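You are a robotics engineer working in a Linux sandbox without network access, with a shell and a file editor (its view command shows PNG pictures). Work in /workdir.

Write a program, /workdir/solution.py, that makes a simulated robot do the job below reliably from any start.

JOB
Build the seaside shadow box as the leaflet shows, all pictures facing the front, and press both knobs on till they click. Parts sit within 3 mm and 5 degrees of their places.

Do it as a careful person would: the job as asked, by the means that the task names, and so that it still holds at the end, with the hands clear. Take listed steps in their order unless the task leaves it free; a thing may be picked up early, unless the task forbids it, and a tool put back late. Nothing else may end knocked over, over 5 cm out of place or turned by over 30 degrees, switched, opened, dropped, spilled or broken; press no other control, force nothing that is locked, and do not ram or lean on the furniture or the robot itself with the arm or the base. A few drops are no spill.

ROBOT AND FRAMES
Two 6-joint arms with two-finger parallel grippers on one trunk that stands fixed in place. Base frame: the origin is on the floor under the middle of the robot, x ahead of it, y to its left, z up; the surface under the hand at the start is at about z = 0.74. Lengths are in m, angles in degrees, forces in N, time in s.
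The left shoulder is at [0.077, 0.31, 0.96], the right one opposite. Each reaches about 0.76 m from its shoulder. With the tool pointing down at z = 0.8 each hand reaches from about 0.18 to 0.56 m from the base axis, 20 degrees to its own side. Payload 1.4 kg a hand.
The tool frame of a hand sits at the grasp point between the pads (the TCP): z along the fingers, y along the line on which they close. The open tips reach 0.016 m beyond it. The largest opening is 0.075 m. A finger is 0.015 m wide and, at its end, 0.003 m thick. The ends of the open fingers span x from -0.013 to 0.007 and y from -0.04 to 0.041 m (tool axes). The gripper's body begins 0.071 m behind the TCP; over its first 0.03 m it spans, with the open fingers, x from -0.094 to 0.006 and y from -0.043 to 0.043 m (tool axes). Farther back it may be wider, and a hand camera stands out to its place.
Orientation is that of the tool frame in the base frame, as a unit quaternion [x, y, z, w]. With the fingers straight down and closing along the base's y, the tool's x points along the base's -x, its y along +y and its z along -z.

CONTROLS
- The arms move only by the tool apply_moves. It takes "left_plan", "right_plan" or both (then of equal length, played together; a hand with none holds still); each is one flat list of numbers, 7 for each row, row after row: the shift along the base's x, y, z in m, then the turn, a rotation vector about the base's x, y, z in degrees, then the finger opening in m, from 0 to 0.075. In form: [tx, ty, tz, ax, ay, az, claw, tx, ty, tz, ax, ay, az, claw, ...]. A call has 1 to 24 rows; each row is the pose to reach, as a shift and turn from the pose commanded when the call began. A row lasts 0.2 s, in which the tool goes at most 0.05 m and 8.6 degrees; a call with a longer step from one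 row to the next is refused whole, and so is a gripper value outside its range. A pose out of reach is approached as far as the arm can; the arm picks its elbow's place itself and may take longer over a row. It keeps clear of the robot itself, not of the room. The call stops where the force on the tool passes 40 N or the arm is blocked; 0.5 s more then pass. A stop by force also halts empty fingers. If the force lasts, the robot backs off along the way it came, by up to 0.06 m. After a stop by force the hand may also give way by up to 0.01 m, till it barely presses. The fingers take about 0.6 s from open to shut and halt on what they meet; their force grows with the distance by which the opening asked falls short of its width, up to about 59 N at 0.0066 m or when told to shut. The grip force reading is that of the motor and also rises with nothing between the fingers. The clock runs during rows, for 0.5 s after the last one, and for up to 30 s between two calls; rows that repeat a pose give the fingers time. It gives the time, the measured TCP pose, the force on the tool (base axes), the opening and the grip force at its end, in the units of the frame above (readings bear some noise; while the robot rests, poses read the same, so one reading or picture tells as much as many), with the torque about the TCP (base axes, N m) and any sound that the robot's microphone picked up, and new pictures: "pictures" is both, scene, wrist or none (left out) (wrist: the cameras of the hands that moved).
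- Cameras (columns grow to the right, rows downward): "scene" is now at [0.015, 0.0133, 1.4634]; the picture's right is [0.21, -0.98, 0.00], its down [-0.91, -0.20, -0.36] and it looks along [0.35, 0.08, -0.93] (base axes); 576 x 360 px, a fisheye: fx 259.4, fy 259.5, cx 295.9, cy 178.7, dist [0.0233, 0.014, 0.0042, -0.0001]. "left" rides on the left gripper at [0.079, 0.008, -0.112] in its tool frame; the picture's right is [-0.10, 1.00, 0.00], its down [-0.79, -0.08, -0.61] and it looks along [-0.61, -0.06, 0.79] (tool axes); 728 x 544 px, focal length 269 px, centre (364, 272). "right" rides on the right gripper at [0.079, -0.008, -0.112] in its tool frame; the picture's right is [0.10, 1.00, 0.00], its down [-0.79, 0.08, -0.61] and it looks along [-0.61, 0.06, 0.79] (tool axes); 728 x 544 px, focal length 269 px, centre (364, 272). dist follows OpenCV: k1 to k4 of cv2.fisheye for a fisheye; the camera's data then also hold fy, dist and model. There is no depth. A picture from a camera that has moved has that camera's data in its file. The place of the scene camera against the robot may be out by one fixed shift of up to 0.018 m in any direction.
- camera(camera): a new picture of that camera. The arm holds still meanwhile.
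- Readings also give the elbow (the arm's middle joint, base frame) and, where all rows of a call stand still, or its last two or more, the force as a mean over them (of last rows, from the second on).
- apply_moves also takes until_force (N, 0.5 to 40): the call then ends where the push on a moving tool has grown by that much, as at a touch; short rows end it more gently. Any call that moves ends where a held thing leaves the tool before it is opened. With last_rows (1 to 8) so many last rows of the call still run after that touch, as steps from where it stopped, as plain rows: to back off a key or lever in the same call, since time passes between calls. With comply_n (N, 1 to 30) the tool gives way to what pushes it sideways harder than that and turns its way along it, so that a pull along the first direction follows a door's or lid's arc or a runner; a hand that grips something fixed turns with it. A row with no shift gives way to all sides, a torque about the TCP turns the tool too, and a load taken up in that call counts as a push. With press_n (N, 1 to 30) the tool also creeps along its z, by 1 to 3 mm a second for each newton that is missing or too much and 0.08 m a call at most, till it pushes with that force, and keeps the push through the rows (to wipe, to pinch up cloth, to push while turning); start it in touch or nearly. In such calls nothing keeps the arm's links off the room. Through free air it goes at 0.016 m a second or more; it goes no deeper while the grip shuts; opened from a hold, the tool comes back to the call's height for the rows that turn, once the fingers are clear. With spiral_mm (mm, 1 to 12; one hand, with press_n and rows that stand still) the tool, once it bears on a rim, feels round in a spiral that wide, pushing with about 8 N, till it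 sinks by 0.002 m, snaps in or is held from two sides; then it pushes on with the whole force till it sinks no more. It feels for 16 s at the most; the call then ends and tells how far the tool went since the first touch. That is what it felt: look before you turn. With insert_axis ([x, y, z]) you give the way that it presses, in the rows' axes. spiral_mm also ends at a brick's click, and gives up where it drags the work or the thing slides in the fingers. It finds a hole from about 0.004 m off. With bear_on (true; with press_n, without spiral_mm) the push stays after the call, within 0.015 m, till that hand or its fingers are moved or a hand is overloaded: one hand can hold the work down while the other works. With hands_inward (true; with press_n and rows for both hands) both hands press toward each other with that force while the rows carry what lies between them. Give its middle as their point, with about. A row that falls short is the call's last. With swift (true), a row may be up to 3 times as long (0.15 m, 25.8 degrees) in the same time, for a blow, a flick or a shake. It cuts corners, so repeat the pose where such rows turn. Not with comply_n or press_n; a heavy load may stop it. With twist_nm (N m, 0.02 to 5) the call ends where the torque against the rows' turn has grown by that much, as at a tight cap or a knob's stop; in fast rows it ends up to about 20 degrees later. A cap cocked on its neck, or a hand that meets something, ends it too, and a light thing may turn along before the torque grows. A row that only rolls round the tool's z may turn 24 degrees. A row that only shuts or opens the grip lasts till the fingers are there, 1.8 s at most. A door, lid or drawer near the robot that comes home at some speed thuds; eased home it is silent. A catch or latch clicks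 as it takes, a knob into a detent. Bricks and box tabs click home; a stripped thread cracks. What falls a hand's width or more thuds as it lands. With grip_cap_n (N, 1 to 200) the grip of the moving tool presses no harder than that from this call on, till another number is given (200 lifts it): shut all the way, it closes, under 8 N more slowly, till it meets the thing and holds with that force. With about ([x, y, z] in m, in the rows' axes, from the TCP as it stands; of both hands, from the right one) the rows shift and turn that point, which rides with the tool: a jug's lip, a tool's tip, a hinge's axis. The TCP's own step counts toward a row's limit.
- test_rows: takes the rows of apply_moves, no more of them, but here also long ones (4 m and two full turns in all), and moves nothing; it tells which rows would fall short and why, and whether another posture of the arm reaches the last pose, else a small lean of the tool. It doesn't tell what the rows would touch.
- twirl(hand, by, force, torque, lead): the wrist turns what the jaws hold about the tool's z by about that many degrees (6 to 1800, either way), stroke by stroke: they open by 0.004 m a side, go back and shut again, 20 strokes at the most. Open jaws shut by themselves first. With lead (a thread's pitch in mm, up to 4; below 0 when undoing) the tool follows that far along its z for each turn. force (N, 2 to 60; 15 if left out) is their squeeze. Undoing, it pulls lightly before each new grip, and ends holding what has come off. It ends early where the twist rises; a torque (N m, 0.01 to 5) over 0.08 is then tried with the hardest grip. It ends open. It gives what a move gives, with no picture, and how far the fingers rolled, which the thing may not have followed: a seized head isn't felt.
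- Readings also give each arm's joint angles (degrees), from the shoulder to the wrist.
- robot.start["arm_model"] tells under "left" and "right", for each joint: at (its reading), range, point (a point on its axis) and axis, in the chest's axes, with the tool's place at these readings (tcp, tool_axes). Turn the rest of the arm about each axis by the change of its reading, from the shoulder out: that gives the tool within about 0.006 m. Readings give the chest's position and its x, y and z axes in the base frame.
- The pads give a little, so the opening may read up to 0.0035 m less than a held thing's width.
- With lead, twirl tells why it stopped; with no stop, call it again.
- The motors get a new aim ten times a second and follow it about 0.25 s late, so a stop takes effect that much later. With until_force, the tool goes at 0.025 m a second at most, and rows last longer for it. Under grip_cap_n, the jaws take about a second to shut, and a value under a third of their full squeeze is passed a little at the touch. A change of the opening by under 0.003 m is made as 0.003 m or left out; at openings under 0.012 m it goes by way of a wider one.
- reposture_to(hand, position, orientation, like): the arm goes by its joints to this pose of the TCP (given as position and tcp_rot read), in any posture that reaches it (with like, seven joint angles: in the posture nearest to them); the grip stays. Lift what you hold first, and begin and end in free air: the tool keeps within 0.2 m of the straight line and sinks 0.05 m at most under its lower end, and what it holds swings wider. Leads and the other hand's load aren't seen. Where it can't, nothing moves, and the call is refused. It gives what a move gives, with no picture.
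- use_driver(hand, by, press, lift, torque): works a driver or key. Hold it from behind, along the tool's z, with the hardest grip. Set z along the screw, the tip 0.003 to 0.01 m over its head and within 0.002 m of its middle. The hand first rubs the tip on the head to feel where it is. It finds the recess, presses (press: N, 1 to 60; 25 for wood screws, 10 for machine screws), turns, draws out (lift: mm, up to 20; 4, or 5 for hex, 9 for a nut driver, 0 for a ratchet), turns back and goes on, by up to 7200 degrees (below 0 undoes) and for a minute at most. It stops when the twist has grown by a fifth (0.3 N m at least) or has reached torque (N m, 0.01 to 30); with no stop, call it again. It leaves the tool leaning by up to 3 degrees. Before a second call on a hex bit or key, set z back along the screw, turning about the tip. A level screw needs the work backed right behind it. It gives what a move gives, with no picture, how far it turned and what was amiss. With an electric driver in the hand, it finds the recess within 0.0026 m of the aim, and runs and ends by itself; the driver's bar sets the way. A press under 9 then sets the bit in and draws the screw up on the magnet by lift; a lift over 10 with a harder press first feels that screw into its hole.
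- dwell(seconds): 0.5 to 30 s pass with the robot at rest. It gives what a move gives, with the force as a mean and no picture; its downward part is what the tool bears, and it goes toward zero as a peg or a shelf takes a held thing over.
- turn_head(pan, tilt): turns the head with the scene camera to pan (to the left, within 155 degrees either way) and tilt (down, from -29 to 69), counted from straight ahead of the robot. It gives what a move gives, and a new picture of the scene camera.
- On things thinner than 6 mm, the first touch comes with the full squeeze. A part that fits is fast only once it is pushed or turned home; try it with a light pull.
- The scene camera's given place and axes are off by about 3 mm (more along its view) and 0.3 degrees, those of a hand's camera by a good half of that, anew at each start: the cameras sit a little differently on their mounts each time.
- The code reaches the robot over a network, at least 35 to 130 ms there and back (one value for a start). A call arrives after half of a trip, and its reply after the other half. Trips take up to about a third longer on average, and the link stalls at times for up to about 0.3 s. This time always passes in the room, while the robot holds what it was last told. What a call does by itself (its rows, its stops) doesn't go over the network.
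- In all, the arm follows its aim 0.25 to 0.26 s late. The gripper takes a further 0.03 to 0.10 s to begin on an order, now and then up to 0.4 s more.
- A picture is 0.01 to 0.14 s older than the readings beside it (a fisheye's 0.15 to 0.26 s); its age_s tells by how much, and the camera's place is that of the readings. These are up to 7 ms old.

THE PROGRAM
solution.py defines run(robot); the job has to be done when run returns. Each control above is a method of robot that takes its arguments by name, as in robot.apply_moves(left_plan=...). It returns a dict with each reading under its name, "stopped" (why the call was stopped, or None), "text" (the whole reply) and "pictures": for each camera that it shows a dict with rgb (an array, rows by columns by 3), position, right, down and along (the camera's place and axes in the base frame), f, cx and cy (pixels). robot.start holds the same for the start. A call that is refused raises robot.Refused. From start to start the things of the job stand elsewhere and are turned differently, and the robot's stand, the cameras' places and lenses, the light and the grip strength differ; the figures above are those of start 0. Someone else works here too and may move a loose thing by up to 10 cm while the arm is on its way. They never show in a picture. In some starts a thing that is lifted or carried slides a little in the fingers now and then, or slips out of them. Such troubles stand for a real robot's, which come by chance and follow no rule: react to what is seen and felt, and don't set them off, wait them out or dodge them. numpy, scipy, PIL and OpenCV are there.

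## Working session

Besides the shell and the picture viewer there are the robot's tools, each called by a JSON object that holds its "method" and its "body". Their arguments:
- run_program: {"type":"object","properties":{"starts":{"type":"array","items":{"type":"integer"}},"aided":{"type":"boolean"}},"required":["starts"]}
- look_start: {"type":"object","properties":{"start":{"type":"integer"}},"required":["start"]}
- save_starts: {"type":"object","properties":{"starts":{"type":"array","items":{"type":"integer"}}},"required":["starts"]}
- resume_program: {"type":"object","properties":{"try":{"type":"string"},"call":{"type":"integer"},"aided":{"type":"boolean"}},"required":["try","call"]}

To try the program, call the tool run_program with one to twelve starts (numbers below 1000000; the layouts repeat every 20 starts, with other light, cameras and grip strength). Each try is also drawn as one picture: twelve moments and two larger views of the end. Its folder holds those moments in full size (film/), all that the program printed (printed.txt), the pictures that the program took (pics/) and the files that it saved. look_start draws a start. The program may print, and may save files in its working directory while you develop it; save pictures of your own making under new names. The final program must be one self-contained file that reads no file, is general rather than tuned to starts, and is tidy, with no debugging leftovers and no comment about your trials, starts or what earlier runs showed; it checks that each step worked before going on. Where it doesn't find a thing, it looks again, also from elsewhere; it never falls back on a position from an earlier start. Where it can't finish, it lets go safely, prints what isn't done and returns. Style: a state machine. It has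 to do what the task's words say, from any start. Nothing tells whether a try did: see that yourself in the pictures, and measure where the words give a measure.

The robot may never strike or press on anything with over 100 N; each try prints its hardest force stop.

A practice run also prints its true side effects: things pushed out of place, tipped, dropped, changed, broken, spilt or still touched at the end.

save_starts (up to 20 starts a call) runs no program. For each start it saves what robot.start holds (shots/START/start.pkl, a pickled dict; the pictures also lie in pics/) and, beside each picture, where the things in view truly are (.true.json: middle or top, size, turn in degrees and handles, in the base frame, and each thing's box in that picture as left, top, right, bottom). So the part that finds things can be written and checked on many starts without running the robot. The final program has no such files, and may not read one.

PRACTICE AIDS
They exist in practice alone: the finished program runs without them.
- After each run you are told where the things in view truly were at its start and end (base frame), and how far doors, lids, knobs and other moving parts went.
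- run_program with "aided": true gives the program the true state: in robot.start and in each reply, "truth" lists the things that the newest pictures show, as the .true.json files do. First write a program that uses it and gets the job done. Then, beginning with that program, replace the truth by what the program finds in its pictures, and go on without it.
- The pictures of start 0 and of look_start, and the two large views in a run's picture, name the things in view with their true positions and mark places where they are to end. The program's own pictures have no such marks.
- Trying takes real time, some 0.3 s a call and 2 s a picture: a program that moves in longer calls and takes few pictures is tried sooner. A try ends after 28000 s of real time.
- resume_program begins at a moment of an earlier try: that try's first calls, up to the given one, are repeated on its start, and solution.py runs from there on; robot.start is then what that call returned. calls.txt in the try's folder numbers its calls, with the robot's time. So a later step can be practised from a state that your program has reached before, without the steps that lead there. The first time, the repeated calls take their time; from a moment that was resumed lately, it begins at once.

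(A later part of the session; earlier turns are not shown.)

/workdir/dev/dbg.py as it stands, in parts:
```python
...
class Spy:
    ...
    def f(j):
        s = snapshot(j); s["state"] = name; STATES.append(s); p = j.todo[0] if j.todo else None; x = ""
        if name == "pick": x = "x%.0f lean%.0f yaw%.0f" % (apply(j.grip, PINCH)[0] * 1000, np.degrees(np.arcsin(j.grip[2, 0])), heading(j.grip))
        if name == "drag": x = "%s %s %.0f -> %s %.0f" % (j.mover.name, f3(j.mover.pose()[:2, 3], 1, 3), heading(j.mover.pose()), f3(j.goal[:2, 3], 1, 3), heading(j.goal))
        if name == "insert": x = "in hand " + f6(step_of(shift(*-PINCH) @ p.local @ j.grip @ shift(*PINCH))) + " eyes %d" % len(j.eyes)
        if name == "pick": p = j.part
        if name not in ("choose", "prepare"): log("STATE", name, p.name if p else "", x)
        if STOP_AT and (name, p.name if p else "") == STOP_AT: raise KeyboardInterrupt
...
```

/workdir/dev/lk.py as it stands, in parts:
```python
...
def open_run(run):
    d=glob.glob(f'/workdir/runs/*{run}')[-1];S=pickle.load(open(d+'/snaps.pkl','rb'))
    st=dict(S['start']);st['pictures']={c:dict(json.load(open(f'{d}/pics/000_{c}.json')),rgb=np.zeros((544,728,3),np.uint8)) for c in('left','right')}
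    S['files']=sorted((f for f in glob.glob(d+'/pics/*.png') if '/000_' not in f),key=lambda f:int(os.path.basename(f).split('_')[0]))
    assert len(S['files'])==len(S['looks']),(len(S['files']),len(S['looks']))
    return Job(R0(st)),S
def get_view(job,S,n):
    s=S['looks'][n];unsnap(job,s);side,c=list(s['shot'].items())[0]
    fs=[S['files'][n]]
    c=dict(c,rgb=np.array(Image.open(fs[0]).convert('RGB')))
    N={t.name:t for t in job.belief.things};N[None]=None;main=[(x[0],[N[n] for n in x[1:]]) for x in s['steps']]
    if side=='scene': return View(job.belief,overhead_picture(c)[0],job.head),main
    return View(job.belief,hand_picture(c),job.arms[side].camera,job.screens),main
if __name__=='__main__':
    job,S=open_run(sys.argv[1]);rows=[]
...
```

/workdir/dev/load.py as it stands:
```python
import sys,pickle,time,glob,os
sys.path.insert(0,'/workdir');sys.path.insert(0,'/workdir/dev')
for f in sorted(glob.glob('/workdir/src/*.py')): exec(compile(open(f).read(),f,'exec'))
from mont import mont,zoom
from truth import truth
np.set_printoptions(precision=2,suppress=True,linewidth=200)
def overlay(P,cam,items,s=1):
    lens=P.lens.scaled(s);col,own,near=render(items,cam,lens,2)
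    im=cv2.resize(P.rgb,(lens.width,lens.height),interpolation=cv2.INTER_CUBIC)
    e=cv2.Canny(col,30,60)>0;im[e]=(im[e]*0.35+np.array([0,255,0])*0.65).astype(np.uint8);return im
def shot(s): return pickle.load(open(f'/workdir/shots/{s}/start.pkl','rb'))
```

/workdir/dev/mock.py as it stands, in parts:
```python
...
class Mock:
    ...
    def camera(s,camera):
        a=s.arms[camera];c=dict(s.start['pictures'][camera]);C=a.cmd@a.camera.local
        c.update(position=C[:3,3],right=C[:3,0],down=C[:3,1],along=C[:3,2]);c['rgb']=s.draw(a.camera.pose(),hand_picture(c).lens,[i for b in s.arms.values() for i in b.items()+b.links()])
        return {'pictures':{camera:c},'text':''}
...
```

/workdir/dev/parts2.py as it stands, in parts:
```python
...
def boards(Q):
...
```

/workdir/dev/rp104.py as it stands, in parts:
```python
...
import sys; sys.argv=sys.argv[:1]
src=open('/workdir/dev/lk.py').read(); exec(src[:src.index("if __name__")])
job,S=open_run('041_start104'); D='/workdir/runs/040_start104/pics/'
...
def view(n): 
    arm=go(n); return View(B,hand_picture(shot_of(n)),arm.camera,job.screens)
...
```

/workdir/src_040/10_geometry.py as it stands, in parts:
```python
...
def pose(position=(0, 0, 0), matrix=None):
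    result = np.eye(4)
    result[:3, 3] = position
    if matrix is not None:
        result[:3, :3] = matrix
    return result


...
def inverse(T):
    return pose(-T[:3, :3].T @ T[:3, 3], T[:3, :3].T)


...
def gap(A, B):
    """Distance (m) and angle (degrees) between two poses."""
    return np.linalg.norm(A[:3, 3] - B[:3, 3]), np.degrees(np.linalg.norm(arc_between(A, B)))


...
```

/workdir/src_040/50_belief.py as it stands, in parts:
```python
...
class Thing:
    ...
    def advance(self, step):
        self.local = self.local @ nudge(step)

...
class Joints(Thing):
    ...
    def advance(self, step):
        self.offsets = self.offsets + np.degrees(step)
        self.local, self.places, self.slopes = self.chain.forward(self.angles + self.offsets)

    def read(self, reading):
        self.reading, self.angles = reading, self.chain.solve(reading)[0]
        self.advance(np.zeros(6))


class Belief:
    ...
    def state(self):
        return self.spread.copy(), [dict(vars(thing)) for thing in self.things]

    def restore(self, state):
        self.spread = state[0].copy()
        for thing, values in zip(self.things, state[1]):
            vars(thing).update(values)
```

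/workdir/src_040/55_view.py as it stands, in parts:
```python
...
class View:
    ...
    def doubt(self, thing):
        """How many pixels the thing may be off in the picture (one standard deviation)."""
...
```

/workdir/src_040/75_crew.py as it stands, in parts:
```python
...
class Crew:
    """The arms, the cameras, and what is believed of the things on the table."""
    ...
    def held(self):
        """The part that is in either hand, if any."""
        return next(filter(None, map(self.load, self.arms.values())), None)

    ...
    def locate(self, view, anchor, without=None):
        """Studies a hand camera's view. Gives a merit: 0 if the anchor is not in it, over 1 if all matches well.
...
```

View /tmp/l.png

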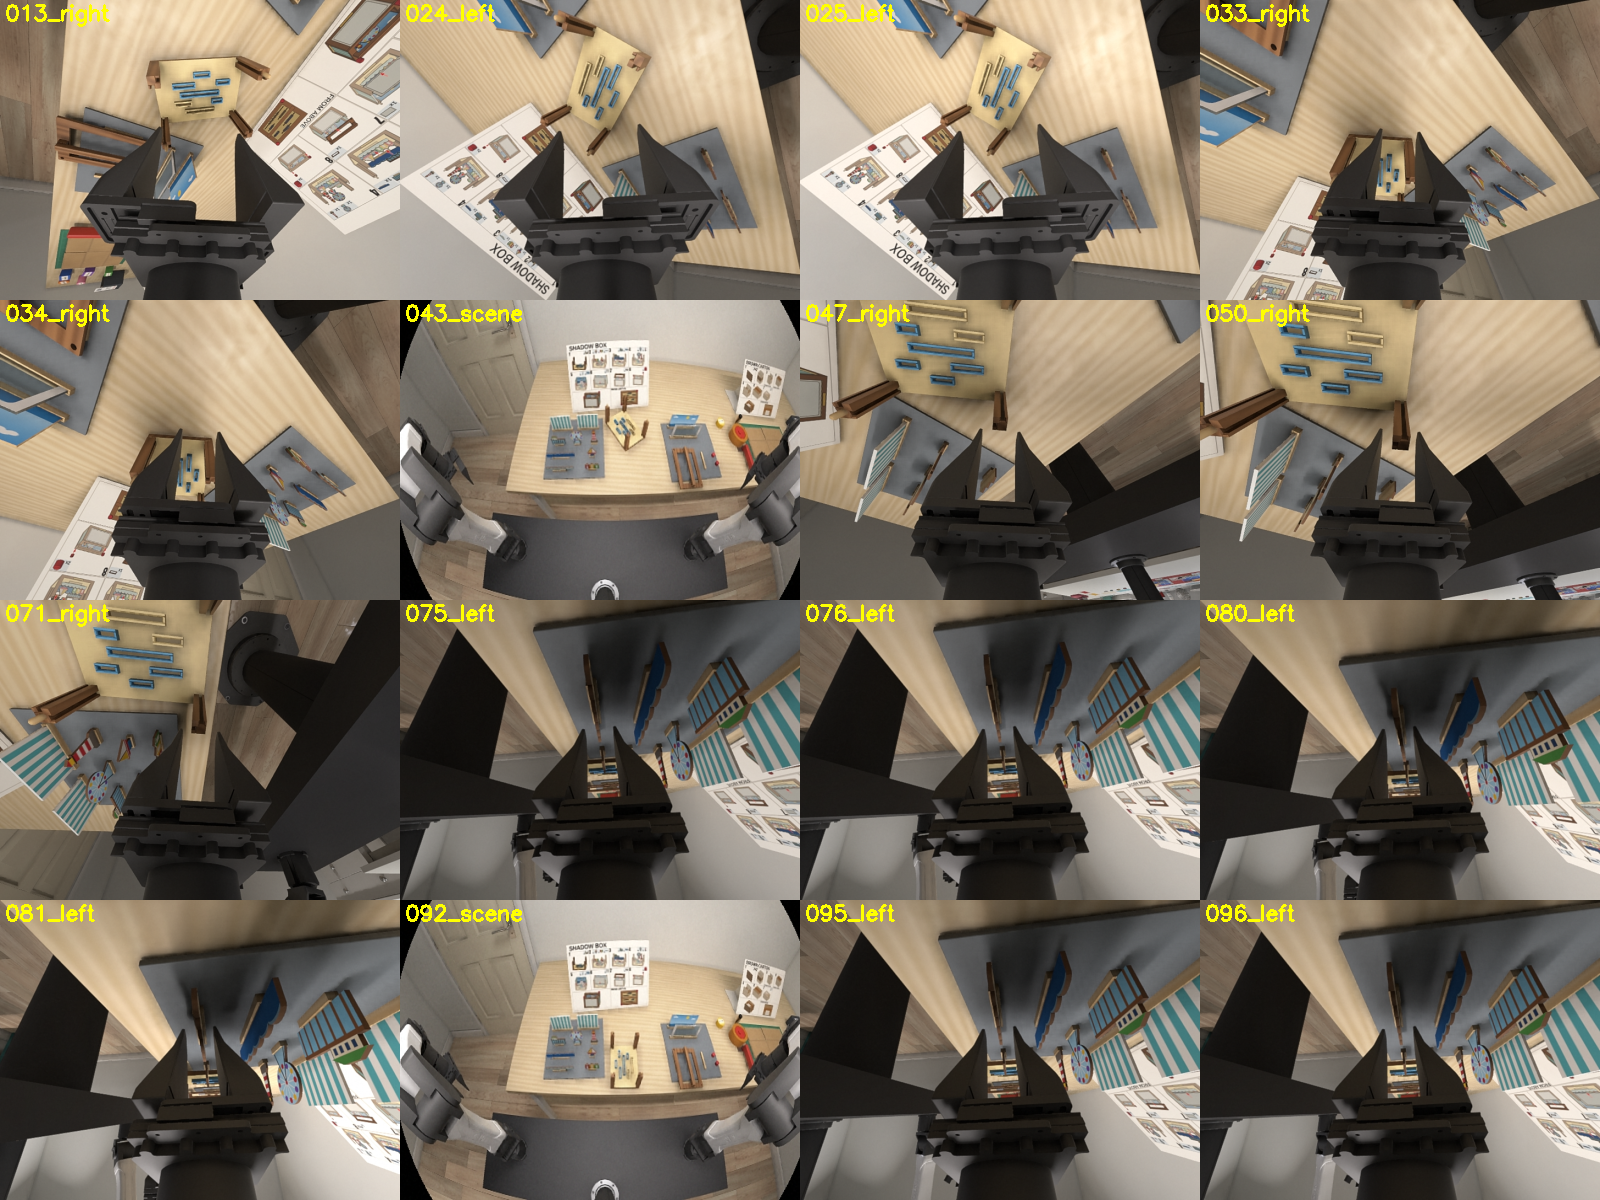

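```bash
cd /workdir && awk '/STATE pick surf/,/STATE carry surf/' runs/041_start106/log.txt | cut -c1-220; echo; echo weak looks over recent runs; grep -H "look#" runs/03[5-9]_*/log.txt runs/041_*/log.txt | python3 -c "
import sys,re
n=0
for l in sys.stdin:
    n+=1
    m=re.findall(r'(\d+):([\d.]+):([\d.]+)',l)
    if m and (max(float(x[1]) for x in m)<0.5 or 'LOST' in l): print(l[5:230].rstrip())
print(n)"
```

```text
  41   86 STATE pick surf x0 lean-30 yaw180
  43   92   reach left (0.382 0.213 0.802) (0.8 -0.1 -0.4)(0.3 -0.2 -0.3) q (7 17 127 25 61 -77) off (-0.6 -0.6 -0.2 6.2 -0.3 -2.2) w27.4
  44   96   seek cutout board True (0.489 0.157 0.740) -88 err(5 11 -1) y0.4 t0/0
  44   97   look#11L cutout board  500:0.63:0.35/500:0.63:0.36/500:0.55:0.47 d4.3 (-1.5 -2.5 -6.5)(-1.0 0.2 -0.0) err(7 3 -1) y0.7 t0/0 BAD:wave 500:0.34,pier 500:0.27,lighthouse 205:0.11,big wheel 500:0.10
  44   97   settle 0 (-0.5 -1.6 -4.8)(-0.8 0.0 -0.3) -> (-0.5 -1.6 -4.8)(-0.8 0.0 -0.3)
  45  100   glide (-0.0 -0.6 -0.4)(-0.1 0.2 0.2) w27.4 F(0.8 -0.8 1.2) T(-0.02 0.02 0.00)
  46  105   seek cutout board True (0.492 0.140 0.740) -87 err(8 -6 -1) y0.8 t0/0
  46  105   look#12L cutout board  500:0.42:0.38/500:0.42:0.28/500:0.71:0.86 d1.4 (8.2 0.4 -1.3)(-0.2 0.3 0.1) err(8 -5 -1) y0.8 t0/0 
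  47  108   glide (0.2 3.3 2.7)(0.9 -0.1 0.1) w27.4 F(0.4 0.4 -1.1) T(0.00 -0.04 0.02)
  47  108 STATE pick surf x0 lean-30 yaw180
  48  110   reach left (0.384 0.204 0.803) (-0.4 0.1 -1.0)(0.1 0.1 0.2) q (9 18 127 25 61 -75) off (-0.8 -0.2 -0.1 5.2 -0.6 -2.7) w27.4
  49  113   look#13L cutout board  500:0.86:0.90 d1.4 (1.4 -1.0 -0.2)(-0.1 0.1 -0.3) err(8 -5 -1) y0.8 t0/0 
  49  113   settle 0 (0.5 -0.5 -0.9)(0.1 0.2 -0.1) -> (0.5 -0.5 -0.9)(0.1 0.2 -0.1)
  50  114   glide (0.2 -0.5 -0.7)(0.1 -0.0 0.0) w27.4 F(-0.8 0.7 0.8) T(-0.01 0.00 -0.02)
  51  115   look#14L cutout board  500:0.73:0.85 d1.2 (0.1 -0.1 -0.2)(-0.1 0.0 0.0) err(8 -5 -1) y0.8 t0/0 
  52  116   settle 1 (0.3 -0.6 -2.9)(0.1 0.0 0.0) -> (-0.2 0.3 0.3)(0.4 0.2 0.0)
  53  117   jaws 3.0 (-0.3 0.4 0.4)(-0.1 0.1 -0.0) F(-0.1 0.4 1.1) T(0.04 0.04 0.01)
  54  119   glide (0.3 1.7 2.3)(0.3 0.1 0.1) w3.0 F(0.4 0.2 -1.3) T(-0.01 -0.01 -0.01)
  54  119 STATE carry surf 

weak looks over recent runs
035_start60/log.txt: 469 1432   look#130R box  500:0.43:0.73 d0.9 (-0.3 1.3 0.0)(0.2 -0.0 0.1) err(0 1 1) y-0.2 t0/0
035_start65/log.txt: 536 1560   look#152R box  500:0.49:0.79 d1.2 (-0.5 1.3 -0.1)(0.0 0.1 -0.3) err(-2 1 1) y-0.1 t0/0
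035_start74/log.txt: 181  613   look#53L box  500:0.45:0.66 d2.6 (0.5 1.0 0.6)(-0.2 -0.1 0.1) err(6 3 -0) y0.8 t0/0
035_start74/log.txt: 183  618   look#54L box  500:0.42:0.72 d0.9 (0.1 0.1 0.1)(0.0 -0.0 -0.0) err(6 3 -0) y0.8 t0/0
035_start74/log.txt: 466 1412   look#131R box  500:0.47:0.75 d3.7 (-1.1 1.7 0.9)(0.4 0.1 -0.0) err(6 3 0) y0.8 t0/0
035_start74/log.txt: 467 1415   look#132R box  500:0.48:0.77 d0.5 (-0.2 -0.1 0.0)(-0.0 0.1 -0.0) err(6 3 0) y0.8 t0/0
035_start75/log.txt: 493 1496   look#134R box  500:0.42:0.73 d3.0 (-0.4 -1.1 0.0)(0.0 0.1 -0.0) err(1 1 -0) y-0.9 t0/0
039_start84/log.txt: 179  497   look#54L box  500:0.43:0.60 d1.2 (0.3 -0.2 0.0)(-0.0 -0.0 0.0) err(3 1 0) y-0.2 t0/0
039_start85/log.txt: 172  486   look#50L box  500:0.44:0.78 d0.9 (0.2 0.0 0.1)(0.0 -0.0 -0.0) err(0 4 0) y0.3 t0/0
039_start87/log.txt: 559 1632   look#152R box  500:0.45:0.81 d2.5 (-0.0 0.8 0.4)(0.1 -0.0 0.0) err(0 -0 0) y0.3 t0/0 BAD:panel board 49:0.33
039_start88/log.txt: 473 1388   look#129R box  500:0.46:0.74 d3.0 (-0.3 -0.4 -0.2)(0.0 -0.0 -0.0) err(-3 4 0) y0.2 t0/0
039_start91/log.txt: 182  516   look#54L box  500:0.49:0.64 d1.0 (0.3 -0.0 0.0)(-0.0 -0.0 0.0) err(3 -4 -0) y0.2 t0/0 BAD:panel board 380:0.26
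039_start96/log.txt: 176  476   look#51L box  500:0.42:0.61 d1.0 (0.2 -0.0 0.1)(0.0 -0.0 -0.0) err(0 -4 -0) y0.4 t0/0
039_start99/log.txt: 545 1565   look#144R box  500:0.46:0.71 d2.5 (0.2 0.1 0.6)(-0.1 -0.0 -0.1) err(4 -2 0) y0.0 t0/0
4262
```

```bash
cd /workdir && head -62 runs/041_start106/log.txt | cut -c1-220; python3 dev/lk.py 041_start106 11,12 150,0,728,400
```

```text
   0    0 STATE survey surf 
   1    2   reach left (0.186 0.480 0.990) (-0.2 1.2 -0.1)(0.2 0.3 0.4) q (-55 -2 104 77 90 -0) off (0.0 0.0 0.0 0.0 0.0 0.0) w74.9
   3    5   reach right (0.186 -0.480 0.990) (-0.8 -1.1 -0.5)(-0.2 0.3 -0.2) q (-55 -2 104 78 90 -0) off (0.0 0.0 0.0 0.0 0.0 0.0) w74.9
   4    9   seek cutout board True (0.500 0.146 0.740) -88 
   4   10   seek panel board True (0.488 -0.442 0.740) -88 err(18 -3 -0) y0.3 t0/0
   4   13   seek box True (0.529 -0.173 0.740) 33 err(17 -1 -1) y0.7 t0/0
   4   14   seek leaflet True (0.696 -0.034 0.740) -84 
   4   14   seek top frame True (0.398 -0.392 0.754) 3 err(18 -1 1) y-0.4 t4/4
   4   14   seek front knob True (0.457 -0.562 0.747) -0 err(20 -4 -0) y-23.0 t0/0
   4   14   seek back knob True (0.415 -0.571 0.747) 0 err(20 -4 -1) y-34.0 t0/0
   4   14 STATE calibrate surf 
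   6   18   reach right (0.459 -0.400 0.955) (-1.3 2.4 1.6)(0.5 -0.0 -0.2) q (-20 19 89 60 92 88) off (0.0 0.0 0.0 0.0 0.0 0.0) w74.9
   7   20   look#1R panel board  500:0.98:0.97 d16.0 (-1.4 -2.9 7.7)(3.6 1.0 -0.9) err(15 -1 -0) y0.2 t0/0 
   8   21   look#2R panel board  500:0.98:0.97 d16.0 (-1.4 -2.9 7.7)(3.6 1.0 -0.9) err(15 -1 -0) y0.2 t0/0 
   8   21   fingers True (0.3 0.2 1.5)(0.3 0.0 0.0)
   9   23   reach right (0.474 -0.166 0.956) (-0.2 1.1 1.6)(0.1 0.0 0.5) q (12 21 86 58 87 77) off (0.5 0.9 0.7 1.2 2.4 -0.7) w74.9
  10   25   look#3R box  500:0.93:0.95 d3.3 (0.7 4.4 -1.1)(0.1 -0.3 0.2) err(13 0 -1) y0.8 t0/0 
  10   25   fingers True (0.2 0.4 1.6)(0.4 0.1 0.0)
  12   28   reach right (0.186 -0.480 0.990) (0.5 1.3 0.1)(0.2 0.2 0.1) q (-60 -4 106 75 88 -4) off (0.2 0.4 0.9 1.7 2.4 -1.0) w74.9
  14   31   reach left (0.446 0.139 0.955) (-0.5 -0.8 1.2)(-0.3 0.0 -0.0) q (17 22 85 61 90 80) off (0.0 0.0 0.0 0.0 0.0 0.0) w74.9
  15   33   look#4L cutout board  500:0.52:0.51/500:0.57:0.51 d12.5 (-0.3 3.1 10.2)(4.0 -1.4 1.9) err(8 4 -1) y0.8 t0/0 BAD:boat 294:0.14,pier 375:0.32,lighthouse 410:0.15,big wheel 468:0.14
  16   35   look#5L cutout board  500:0.56:0.52 d12.5 (-0.4 3.1 10.2)(4.1 -1.5 1.9) err(8 4 -1) y0.8 t0/0 BAD:boat 288:0.17,pier 371:0.31,lighthouse 410:0.15,big wheel 470:0.14
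  16   35   fingers True (-0.8 1.7 2.4)(0.3 0.0 0.1)
  17   38   reach left (0.460 -0.136 0.950) (-0.1 1.2 1.7)(0.4 0.0 -0.2) q (44 48 48 58 89 108) off (-0.1 0.8 0.4 2.7 0.0 -1.7) w74.9
  18   39   look#6L box  500:0.93:0.98 d3.7 (-13.1 -16.3 3.9)(-1.4 0.1 -0.1) err(9 2 -1) y1.1 t0/0 
  19   41   look#7L box  500:0.92:0.97 d3.7 (-13.1 -16.3 4.0)(-1.4 0.1 -0.1) err(9 2 -1) y1.1 t0/0 
  19   42   fingers True (-0.6 1.9 2.4)(0.3 -0.1 0.1)
  19   42 STATE arrange surf 
  19   47 STATE drag surf box (0.521 -0.170) 33 -> (0.401 -0.084) 0
  21   53   reach left (0.186 0.480 0.990) (3.9 1.5 -0.2)(-0.4 -0.0 -0.3) q (-60 -4 105 74 91 -3) off (-0.6 -0.6 -0.1 6.1 -0.3 -2.2) w74.9
  23   57   reach right (0.426 -0.167 0.878) (-0.6 -2.1 0.4)(-0.3 0.2 0.1) q (21 34 84 59 87 -10) off (0.4 0.3 0.7 2.1 2.4 -1.2) w34.3
  24   58   look#8R box  500:0.96:0.98 d3.1 (-2.1 -0.5 -0.6)(-0.4 0.4 0.0) err(9 2 -1) y1.1 t0/0 
  24   58   settle 0 (-2.0 -1.8 -0.1)(-0.8 0.6 0.1) -> (-2.0 -1.8 -0.1)(-0.8 0.6 0.1)
  25   59   glide (-0.1 -0.5 -1.4)(-0.2 -0.2 -0.0) w34.3 F(0.2 -0.8 0.5) T(0.00 0.02 -0.03)
  26   60   look#9R box  500:0.95:0.97 d1.3 (-0.8 0.1 0.0)(-0.0 0.1 0.0) err(9 2 -1) y1.0 t0/0 
  27   61   settle 1 (-0.7 -0.5 -3.2)(-0.2 -0.1 -0.0) -> (-0.8 0.3 -0.3)(-0.2 -0.3 0.1)
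  28   62   jaws 15.8 (1.0 0.1 1.0)(-0.0 0.5 -0.0) F(-2.3 -1.1 0.5) T(0.11 0.00 -0.01)
  29   64   glide (4.1 -3.4 -2.2)(-0.8 -0.8 -0.5) w15.8 F(0.8 -1.0 1.9) T(-0.24 -0.46 -0.07)
  30   66   glide (4.7 -1.3 -2.2)(-0.7 -1.1 -0.4) w15.8 F(3.8 -0.7 1.6) T(-0.19 -0.26 0.04)
  31   68   glide (5.1 0.6 -2.4)(-0.7 -1.2 -0.6) w15.8 F(2.5 -0.6 1.6) T(-0.26 -0.12 0.14)
  32   70   glide (3.4 1.7 -1.7)(-0.2 -0.8 -0.3) w15.8 F(-1.9 -2.5 1.4) T(0.07 0.22 0.04)
  33   71   glide (3.2 0.5 -1.8)(0.0 -0.9 -0.0) w15.8 F(-1.8 -1.9 0.8) T(0.08 0.19 0.01)
  34   73   glide (3.0 0.9 -2.0)(0.0 -0.9 0.1) w15.8 F(2.3 1.0 1.8) T(0.05 0.24 0.00)
  35   75   glide (5.1 -1.2 -2.3)(-0.7 -1.2 0.0) w15.8 F(3.9 0.3 1.7) T(-0.32 0.00 0.06)
  36   77   glide (2.3 3.4 -2.6)(0.0 -1.1 0.2) w15.8 F(3.5 -1.7 2.8) T(-0.04 0.03 0.03)
  37   79   glide (6.9 -0.7 -2.7)(-0.0 -1.7 0.3) w15.8 F(-0.9 -1.8 0.6) T(0.04 -0.19 -0.09)
  38   80    relax  F(0.6 -0.7 -0.1) T(0.08 -0.10 -0.03)
  38   80   towed (-9.1 -0.7 -0.8)(0.0 1.6 -0.4)
  39   81   jaws 33.7 (-0.1 0.0 0.1)(-0.0 0.0 -0.0) F(0.5 0.4 0.4) T(0.00 0.04 -0.01)
  40   82   glide (0.5 1.3 2.4)(0.5 -0.2 0.1) w33.7 F(-0.2 -0.1 -1.0) T(0.01 0.00 -0.03)
  41   84   look#10R box  500:0.92:0.96 d10.6 (0.4 -1.7 -0.1)(0.3 0.5 -0.6) err(8 2 -1) y0.1 t0/0 
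  41   84 STATE arrange surf 
  41   86 STATE pick surf x0 lean-30 yaw180
  43   92   reach left (0.382 0.213 0.802) (0.8 -0.1 -0.4)(0.3 -0.2 -0.3) q (7 17 127 25 61 -77) off (-0.6 -0.6 -0.2 6.2 -0.3 -2.2) w27.4
  44   96   seek cutout board True (0.489 0.157 0.740) -88 err(5 11 -1) y0.4 t0/0
  44   97   look#11L cutout board  500:0.63:0.35/500:0.63:0.36/500:0.55:0.47 d4.3 (-1.5 -2.5 -6.5)(-1.0 0.2 -0.0) err(7 3 -1) y0.7 t0/0 BAD:wave 500:0.34,pier 500:0.27,lighthouse 205:0.11,big wheel 500:0.10
  44   97   settle 0 (-0.5 -1.6 -4.8)(-0.8 0.0 -0.3) -> (-0.5 -1.6 -4.8)(-0.8 0.0 -0.3)
  45  100   glide (-0.0 -0.6 -0.4)(-0.1 0.2 0.2) w27.4 F(0.8 -0.8 1.2) T(-0.02 0.02 0.00)
  46  105   seek cutout board True (0.492 0.140 0.740) -87 err(8 -6 -1) y0.8 t0/0
  46  105   look#12L cutout board  500:0.42:0.38/500:0.42:0.28/500:0.71:0.86 d1.4 (8.2 0.4 -1.3)(-0.2 0.3 0.1) err(8 -5 -1) y0.8 t0/0 
  47  108   glide (0.2 3.3 2.7)(0.9 -0.1 0.1) w27.4 F(0.4 0.4 -1.1) T(0.00 -0.04 0.02)
  47  108 STATE pick surf x0 lean-30 yaw180
11 [0.9875768721103668]
12 [1.5194963693618775]
```

View /workdir/v/a.png

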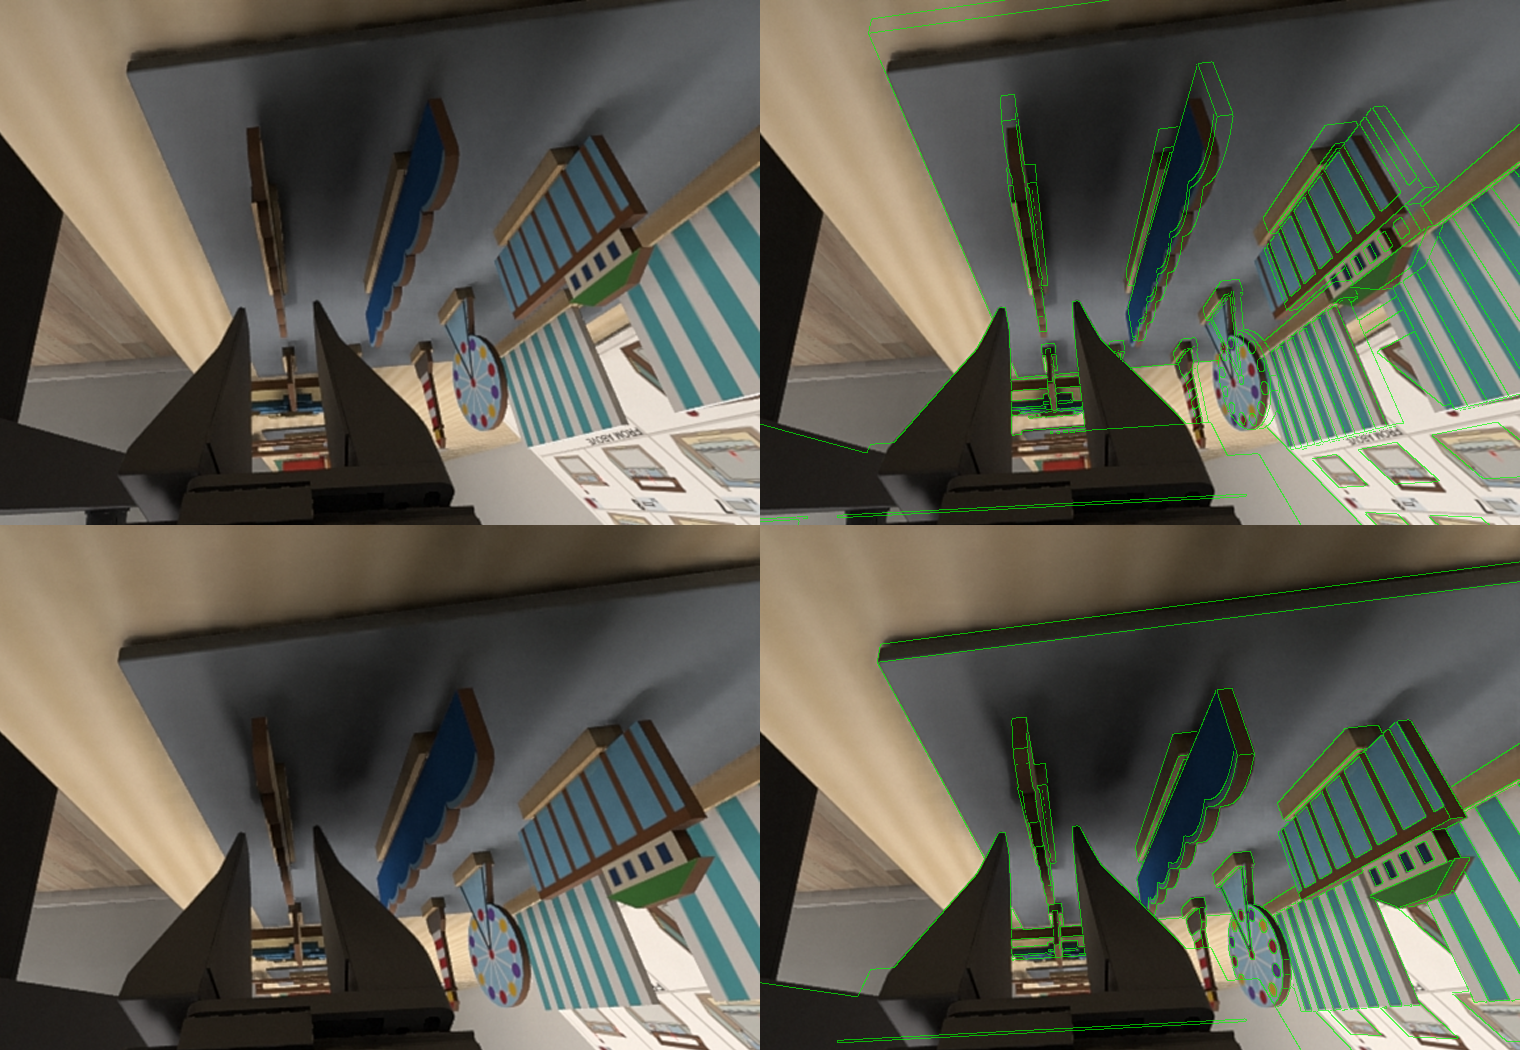

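```bash
cd /workdir && grep -H "look#" runs/03[3-9]_*/log.txt runs/041_*/log.txt | python3 -c "
import sys,re,numpy as np
n=0;A=[]
for l in sys.stdin:
    n+=1
    m=re.findall(r'(\d+):([\d.]+):([\d.]+)',l)
    if m:
        b=max(float(x[2]) for x in m);A.append(b)
        if b<0.68 and 'board' in l.split(':')[1][:45]: print(l[5:250].rstrip())
print(n,np.percentile(A,[0.1,1,2,5,10,50]))"
```

```text
033_start41/log.txt: 225  593   look#65L cutout board  500:0.69:0.63 d1.6 (1.2 -0.8 0.5)(-0.2 0.0 -0.1) err(-0 -4 -1) y-0.3 t0/0 BAD:lighthouse 299:0.21
033_start51/log.txt: 534 1343   look#136R panel board  500:1.00:0.65 d2.8 (2.0 -3.2 -2.3)(-0.4 -0.0 -0.1) err(4 -6 -1) y-0.2 t0/0 BAD:sky 207:0.00
033_start56/log.txt: 329  906   look#94L cutout board  500:0.69:0.61 d1.6 (1.2 -0.4 -0.2)(-0.0 -0.1 -0.1) err(5 2 -1) y-0.2 t0/0 BAD:left side panel 500:0.40
035_start62/log.txt: 381 1107   look#115R panel board  500:0.73:0.58 d1.5 (0.9 -0.7 0.6)(-0.2 -0.1 -0.0) err(11 3 -1) y0.1 t0/0 BAD:top frame 500:0.18
035_start65/log.txt: 406 1179   look#125R panel board  500:0.67:0.66 d1.5 (0.1 0.1 -0.4)(0.2 0.1 -0.1) err(-3 1 -1) y-0.6 t0/0
035_start78/log.txt: 419 1180   look#123R panel board  500:0.73:0.67 d1.3 (0.1 -0.5 0.8)(-0.3 0.0 -0.1) err(-3 2 -1) y0.3 t0/0
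039_start81/log.txt: 389 1046   look#112R panel board  500:0.74:0.60 d1.3 (0.5 0.1 0.3)(-0.0 0.0 -0.1) err(4 -7 -1) y-0.2 t0/0
039_start96/log.txt: 329  928   look#94L cutout board  500:0.80:0.64 d1.6 (0.9 -0.4 -0.4)(-0.1 -0.1 -0.0) err(1 -2 -1) y-0.3 t0/0 BAD:left side panel 500:0.31
039_start96/log.txt: 408 1156   look#110R panel board  500:0.62:0.67 d1.6 (0.8 -0.1 -0.3)(0.0 0.1 0.1) err(-1 -5 -1) y0.4 t0/0
041_start106/log.txt:  15   33   look#4L cutout board  500:0.52:0.51/500:0.57:0.51 d12.5 (-0.3 3.1 10.2)(4.0 -1.4 1.9) err(8 4 -1) y0.8 t0/0 BAD:boat 294:0.14,pier 375:0.32,lighthouse 410:0.15,big wheel 468:0.14
041_start106/log.txt:  16   35   look#5L cutout board  500:0.56:0.52 d12.5 (-0.4 3.1 10.2)(4.1 -1.5 1.9) err(8 4 -1) y0.8 t0/0 BAD:boat 288:0.17,pier 371:0.31,lighthouse 410:0.15,big wheel 470:0.14
041_start106/log.txt:  44   97   look#11L cutout board  500:0.63:0.35/500:0.63:0.36/500:0.55:0.47 d4.3 (-1.5 -2.5 -6.5)(-1.0 0.2 -0.0) err(7 3 -1) y0.7 t0/0 BAD:wave 500:0.34,pier 500:0.27,lighthouse 205:0.11,big wheel 500:0.10
6068 [0.6  0.7  0.72 0.76 0.79 0.89]
```

```bash
cd /workdir && cat > dev/al.py <<'E'
import sys; args=sys.argv[1:]; sys.argv=sys.argv[:1]
src=open('/workdir/dev/lk.py').read(); exec(src[:src.index("if __name__")])
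MODE=args[0]
def study(self, view, anchor, without=None):
    things, unused = self.kit.things(), (without, self.kit.leaflet, self.kit.pane, self.held())
    if MODE=='aside' or (MODE=='doubt' and view.doubt(anchor)>3.5): unused += tuple(self.kit.parts[7:9])
    aside = [thing for thing in things if thing in unused]
    return view.study([anchor] + [thing for thing in things if thing not in (anchor, *aside)], aside)
Crew.study=study
rng=np.random.default_rng(1); bad=tot=0; t0=time.time()
for run in args[1:]:
    job,S=open_run(run); B=job.belief
    ns=[n for n,s in enumerate(S['looks']) if s['steps'] and s['steps'][0][:2]==('locate','cutout board')]
    first=ns[0]; out=[]
    v,main=get_view(job,S,first); board=job.kit.boards['left']; st=B.state(); res=[]
    for k in range(10):
        B.restore(st)
        if k: B.advance(rng.multivariate_normal(np.zeros(len(B.spread)),B.spread)*0.7)
        m=job.locate(v,board); res.append((m,inverse(v.camera.pose())@board.pose()))
    best=max(res,key=by_first)
    errs=[gap(T,best[1])[0]*1000 for m,T in res]; bad+=sum(e>3 for e in errs); tot+=len(errs)
    print(run,'best %.2f'%best[0],' '.join('%.0f(%.2f)'%(e,m) for e,(m,T) in zip(errs,res) if e>3),flush=True)
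print(MODE,bad,tot,time.time()-t0)
E
R="041_start106 041_start104 041_start110 039_start81 039_start83 039_start84 039_start85 039_start87 039_start88 039_start89 039_start91 039_start92 039_start96 039_start97 039_start99"
(OMP_NUM_THREADS=1 python3 dev/al.py same $R > /tmp/al1.txt 2>&1 &  OMP_NUM_THREADS=1 python3 dev/al.py aside $R > /tmp/al2.txt 2>&1; wait); cat /tmp/al1.txt /tmp/al2.txt
```

```text
041_start106 best 1.97 16(1.03) 15(1.09) 16(1.07) 15(1.04)
041_start104 best 1.97 
041_start110 best 1.97 
039_start81 best 1.96 
039_start83 best 1.97 
039_start84 best 1.97 
039_start85 best 1.97 
039_start87 best 1.95 
039_start88 best 1.99 
039_start89 best 1.95 
039_start91 best 1.95 
039_start92 best 1.98 
039_start96 best 1.94 
039_start97 best 1.96 
039_start99 best 1.97 
same 4 150 117.11884427070618
041_start106 best 1.97 
041_start104 best 1.96 
041_start110 best 1.97 
039_start81 best 1.94 
039_start83 best 1.97 
039_start84 best 1.96 
039_start85 best 1.97 
039_start87 best 1.94 
039_start88 best 1.98 
039_start89 best 1.96 
039_start91 best 1.94 
039_start92 best 1.97 
039_start96 best 1.94 
039_start97 best 1.95 
039_start99 best 1.96 
aside 0 150 102.96251249313354
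```

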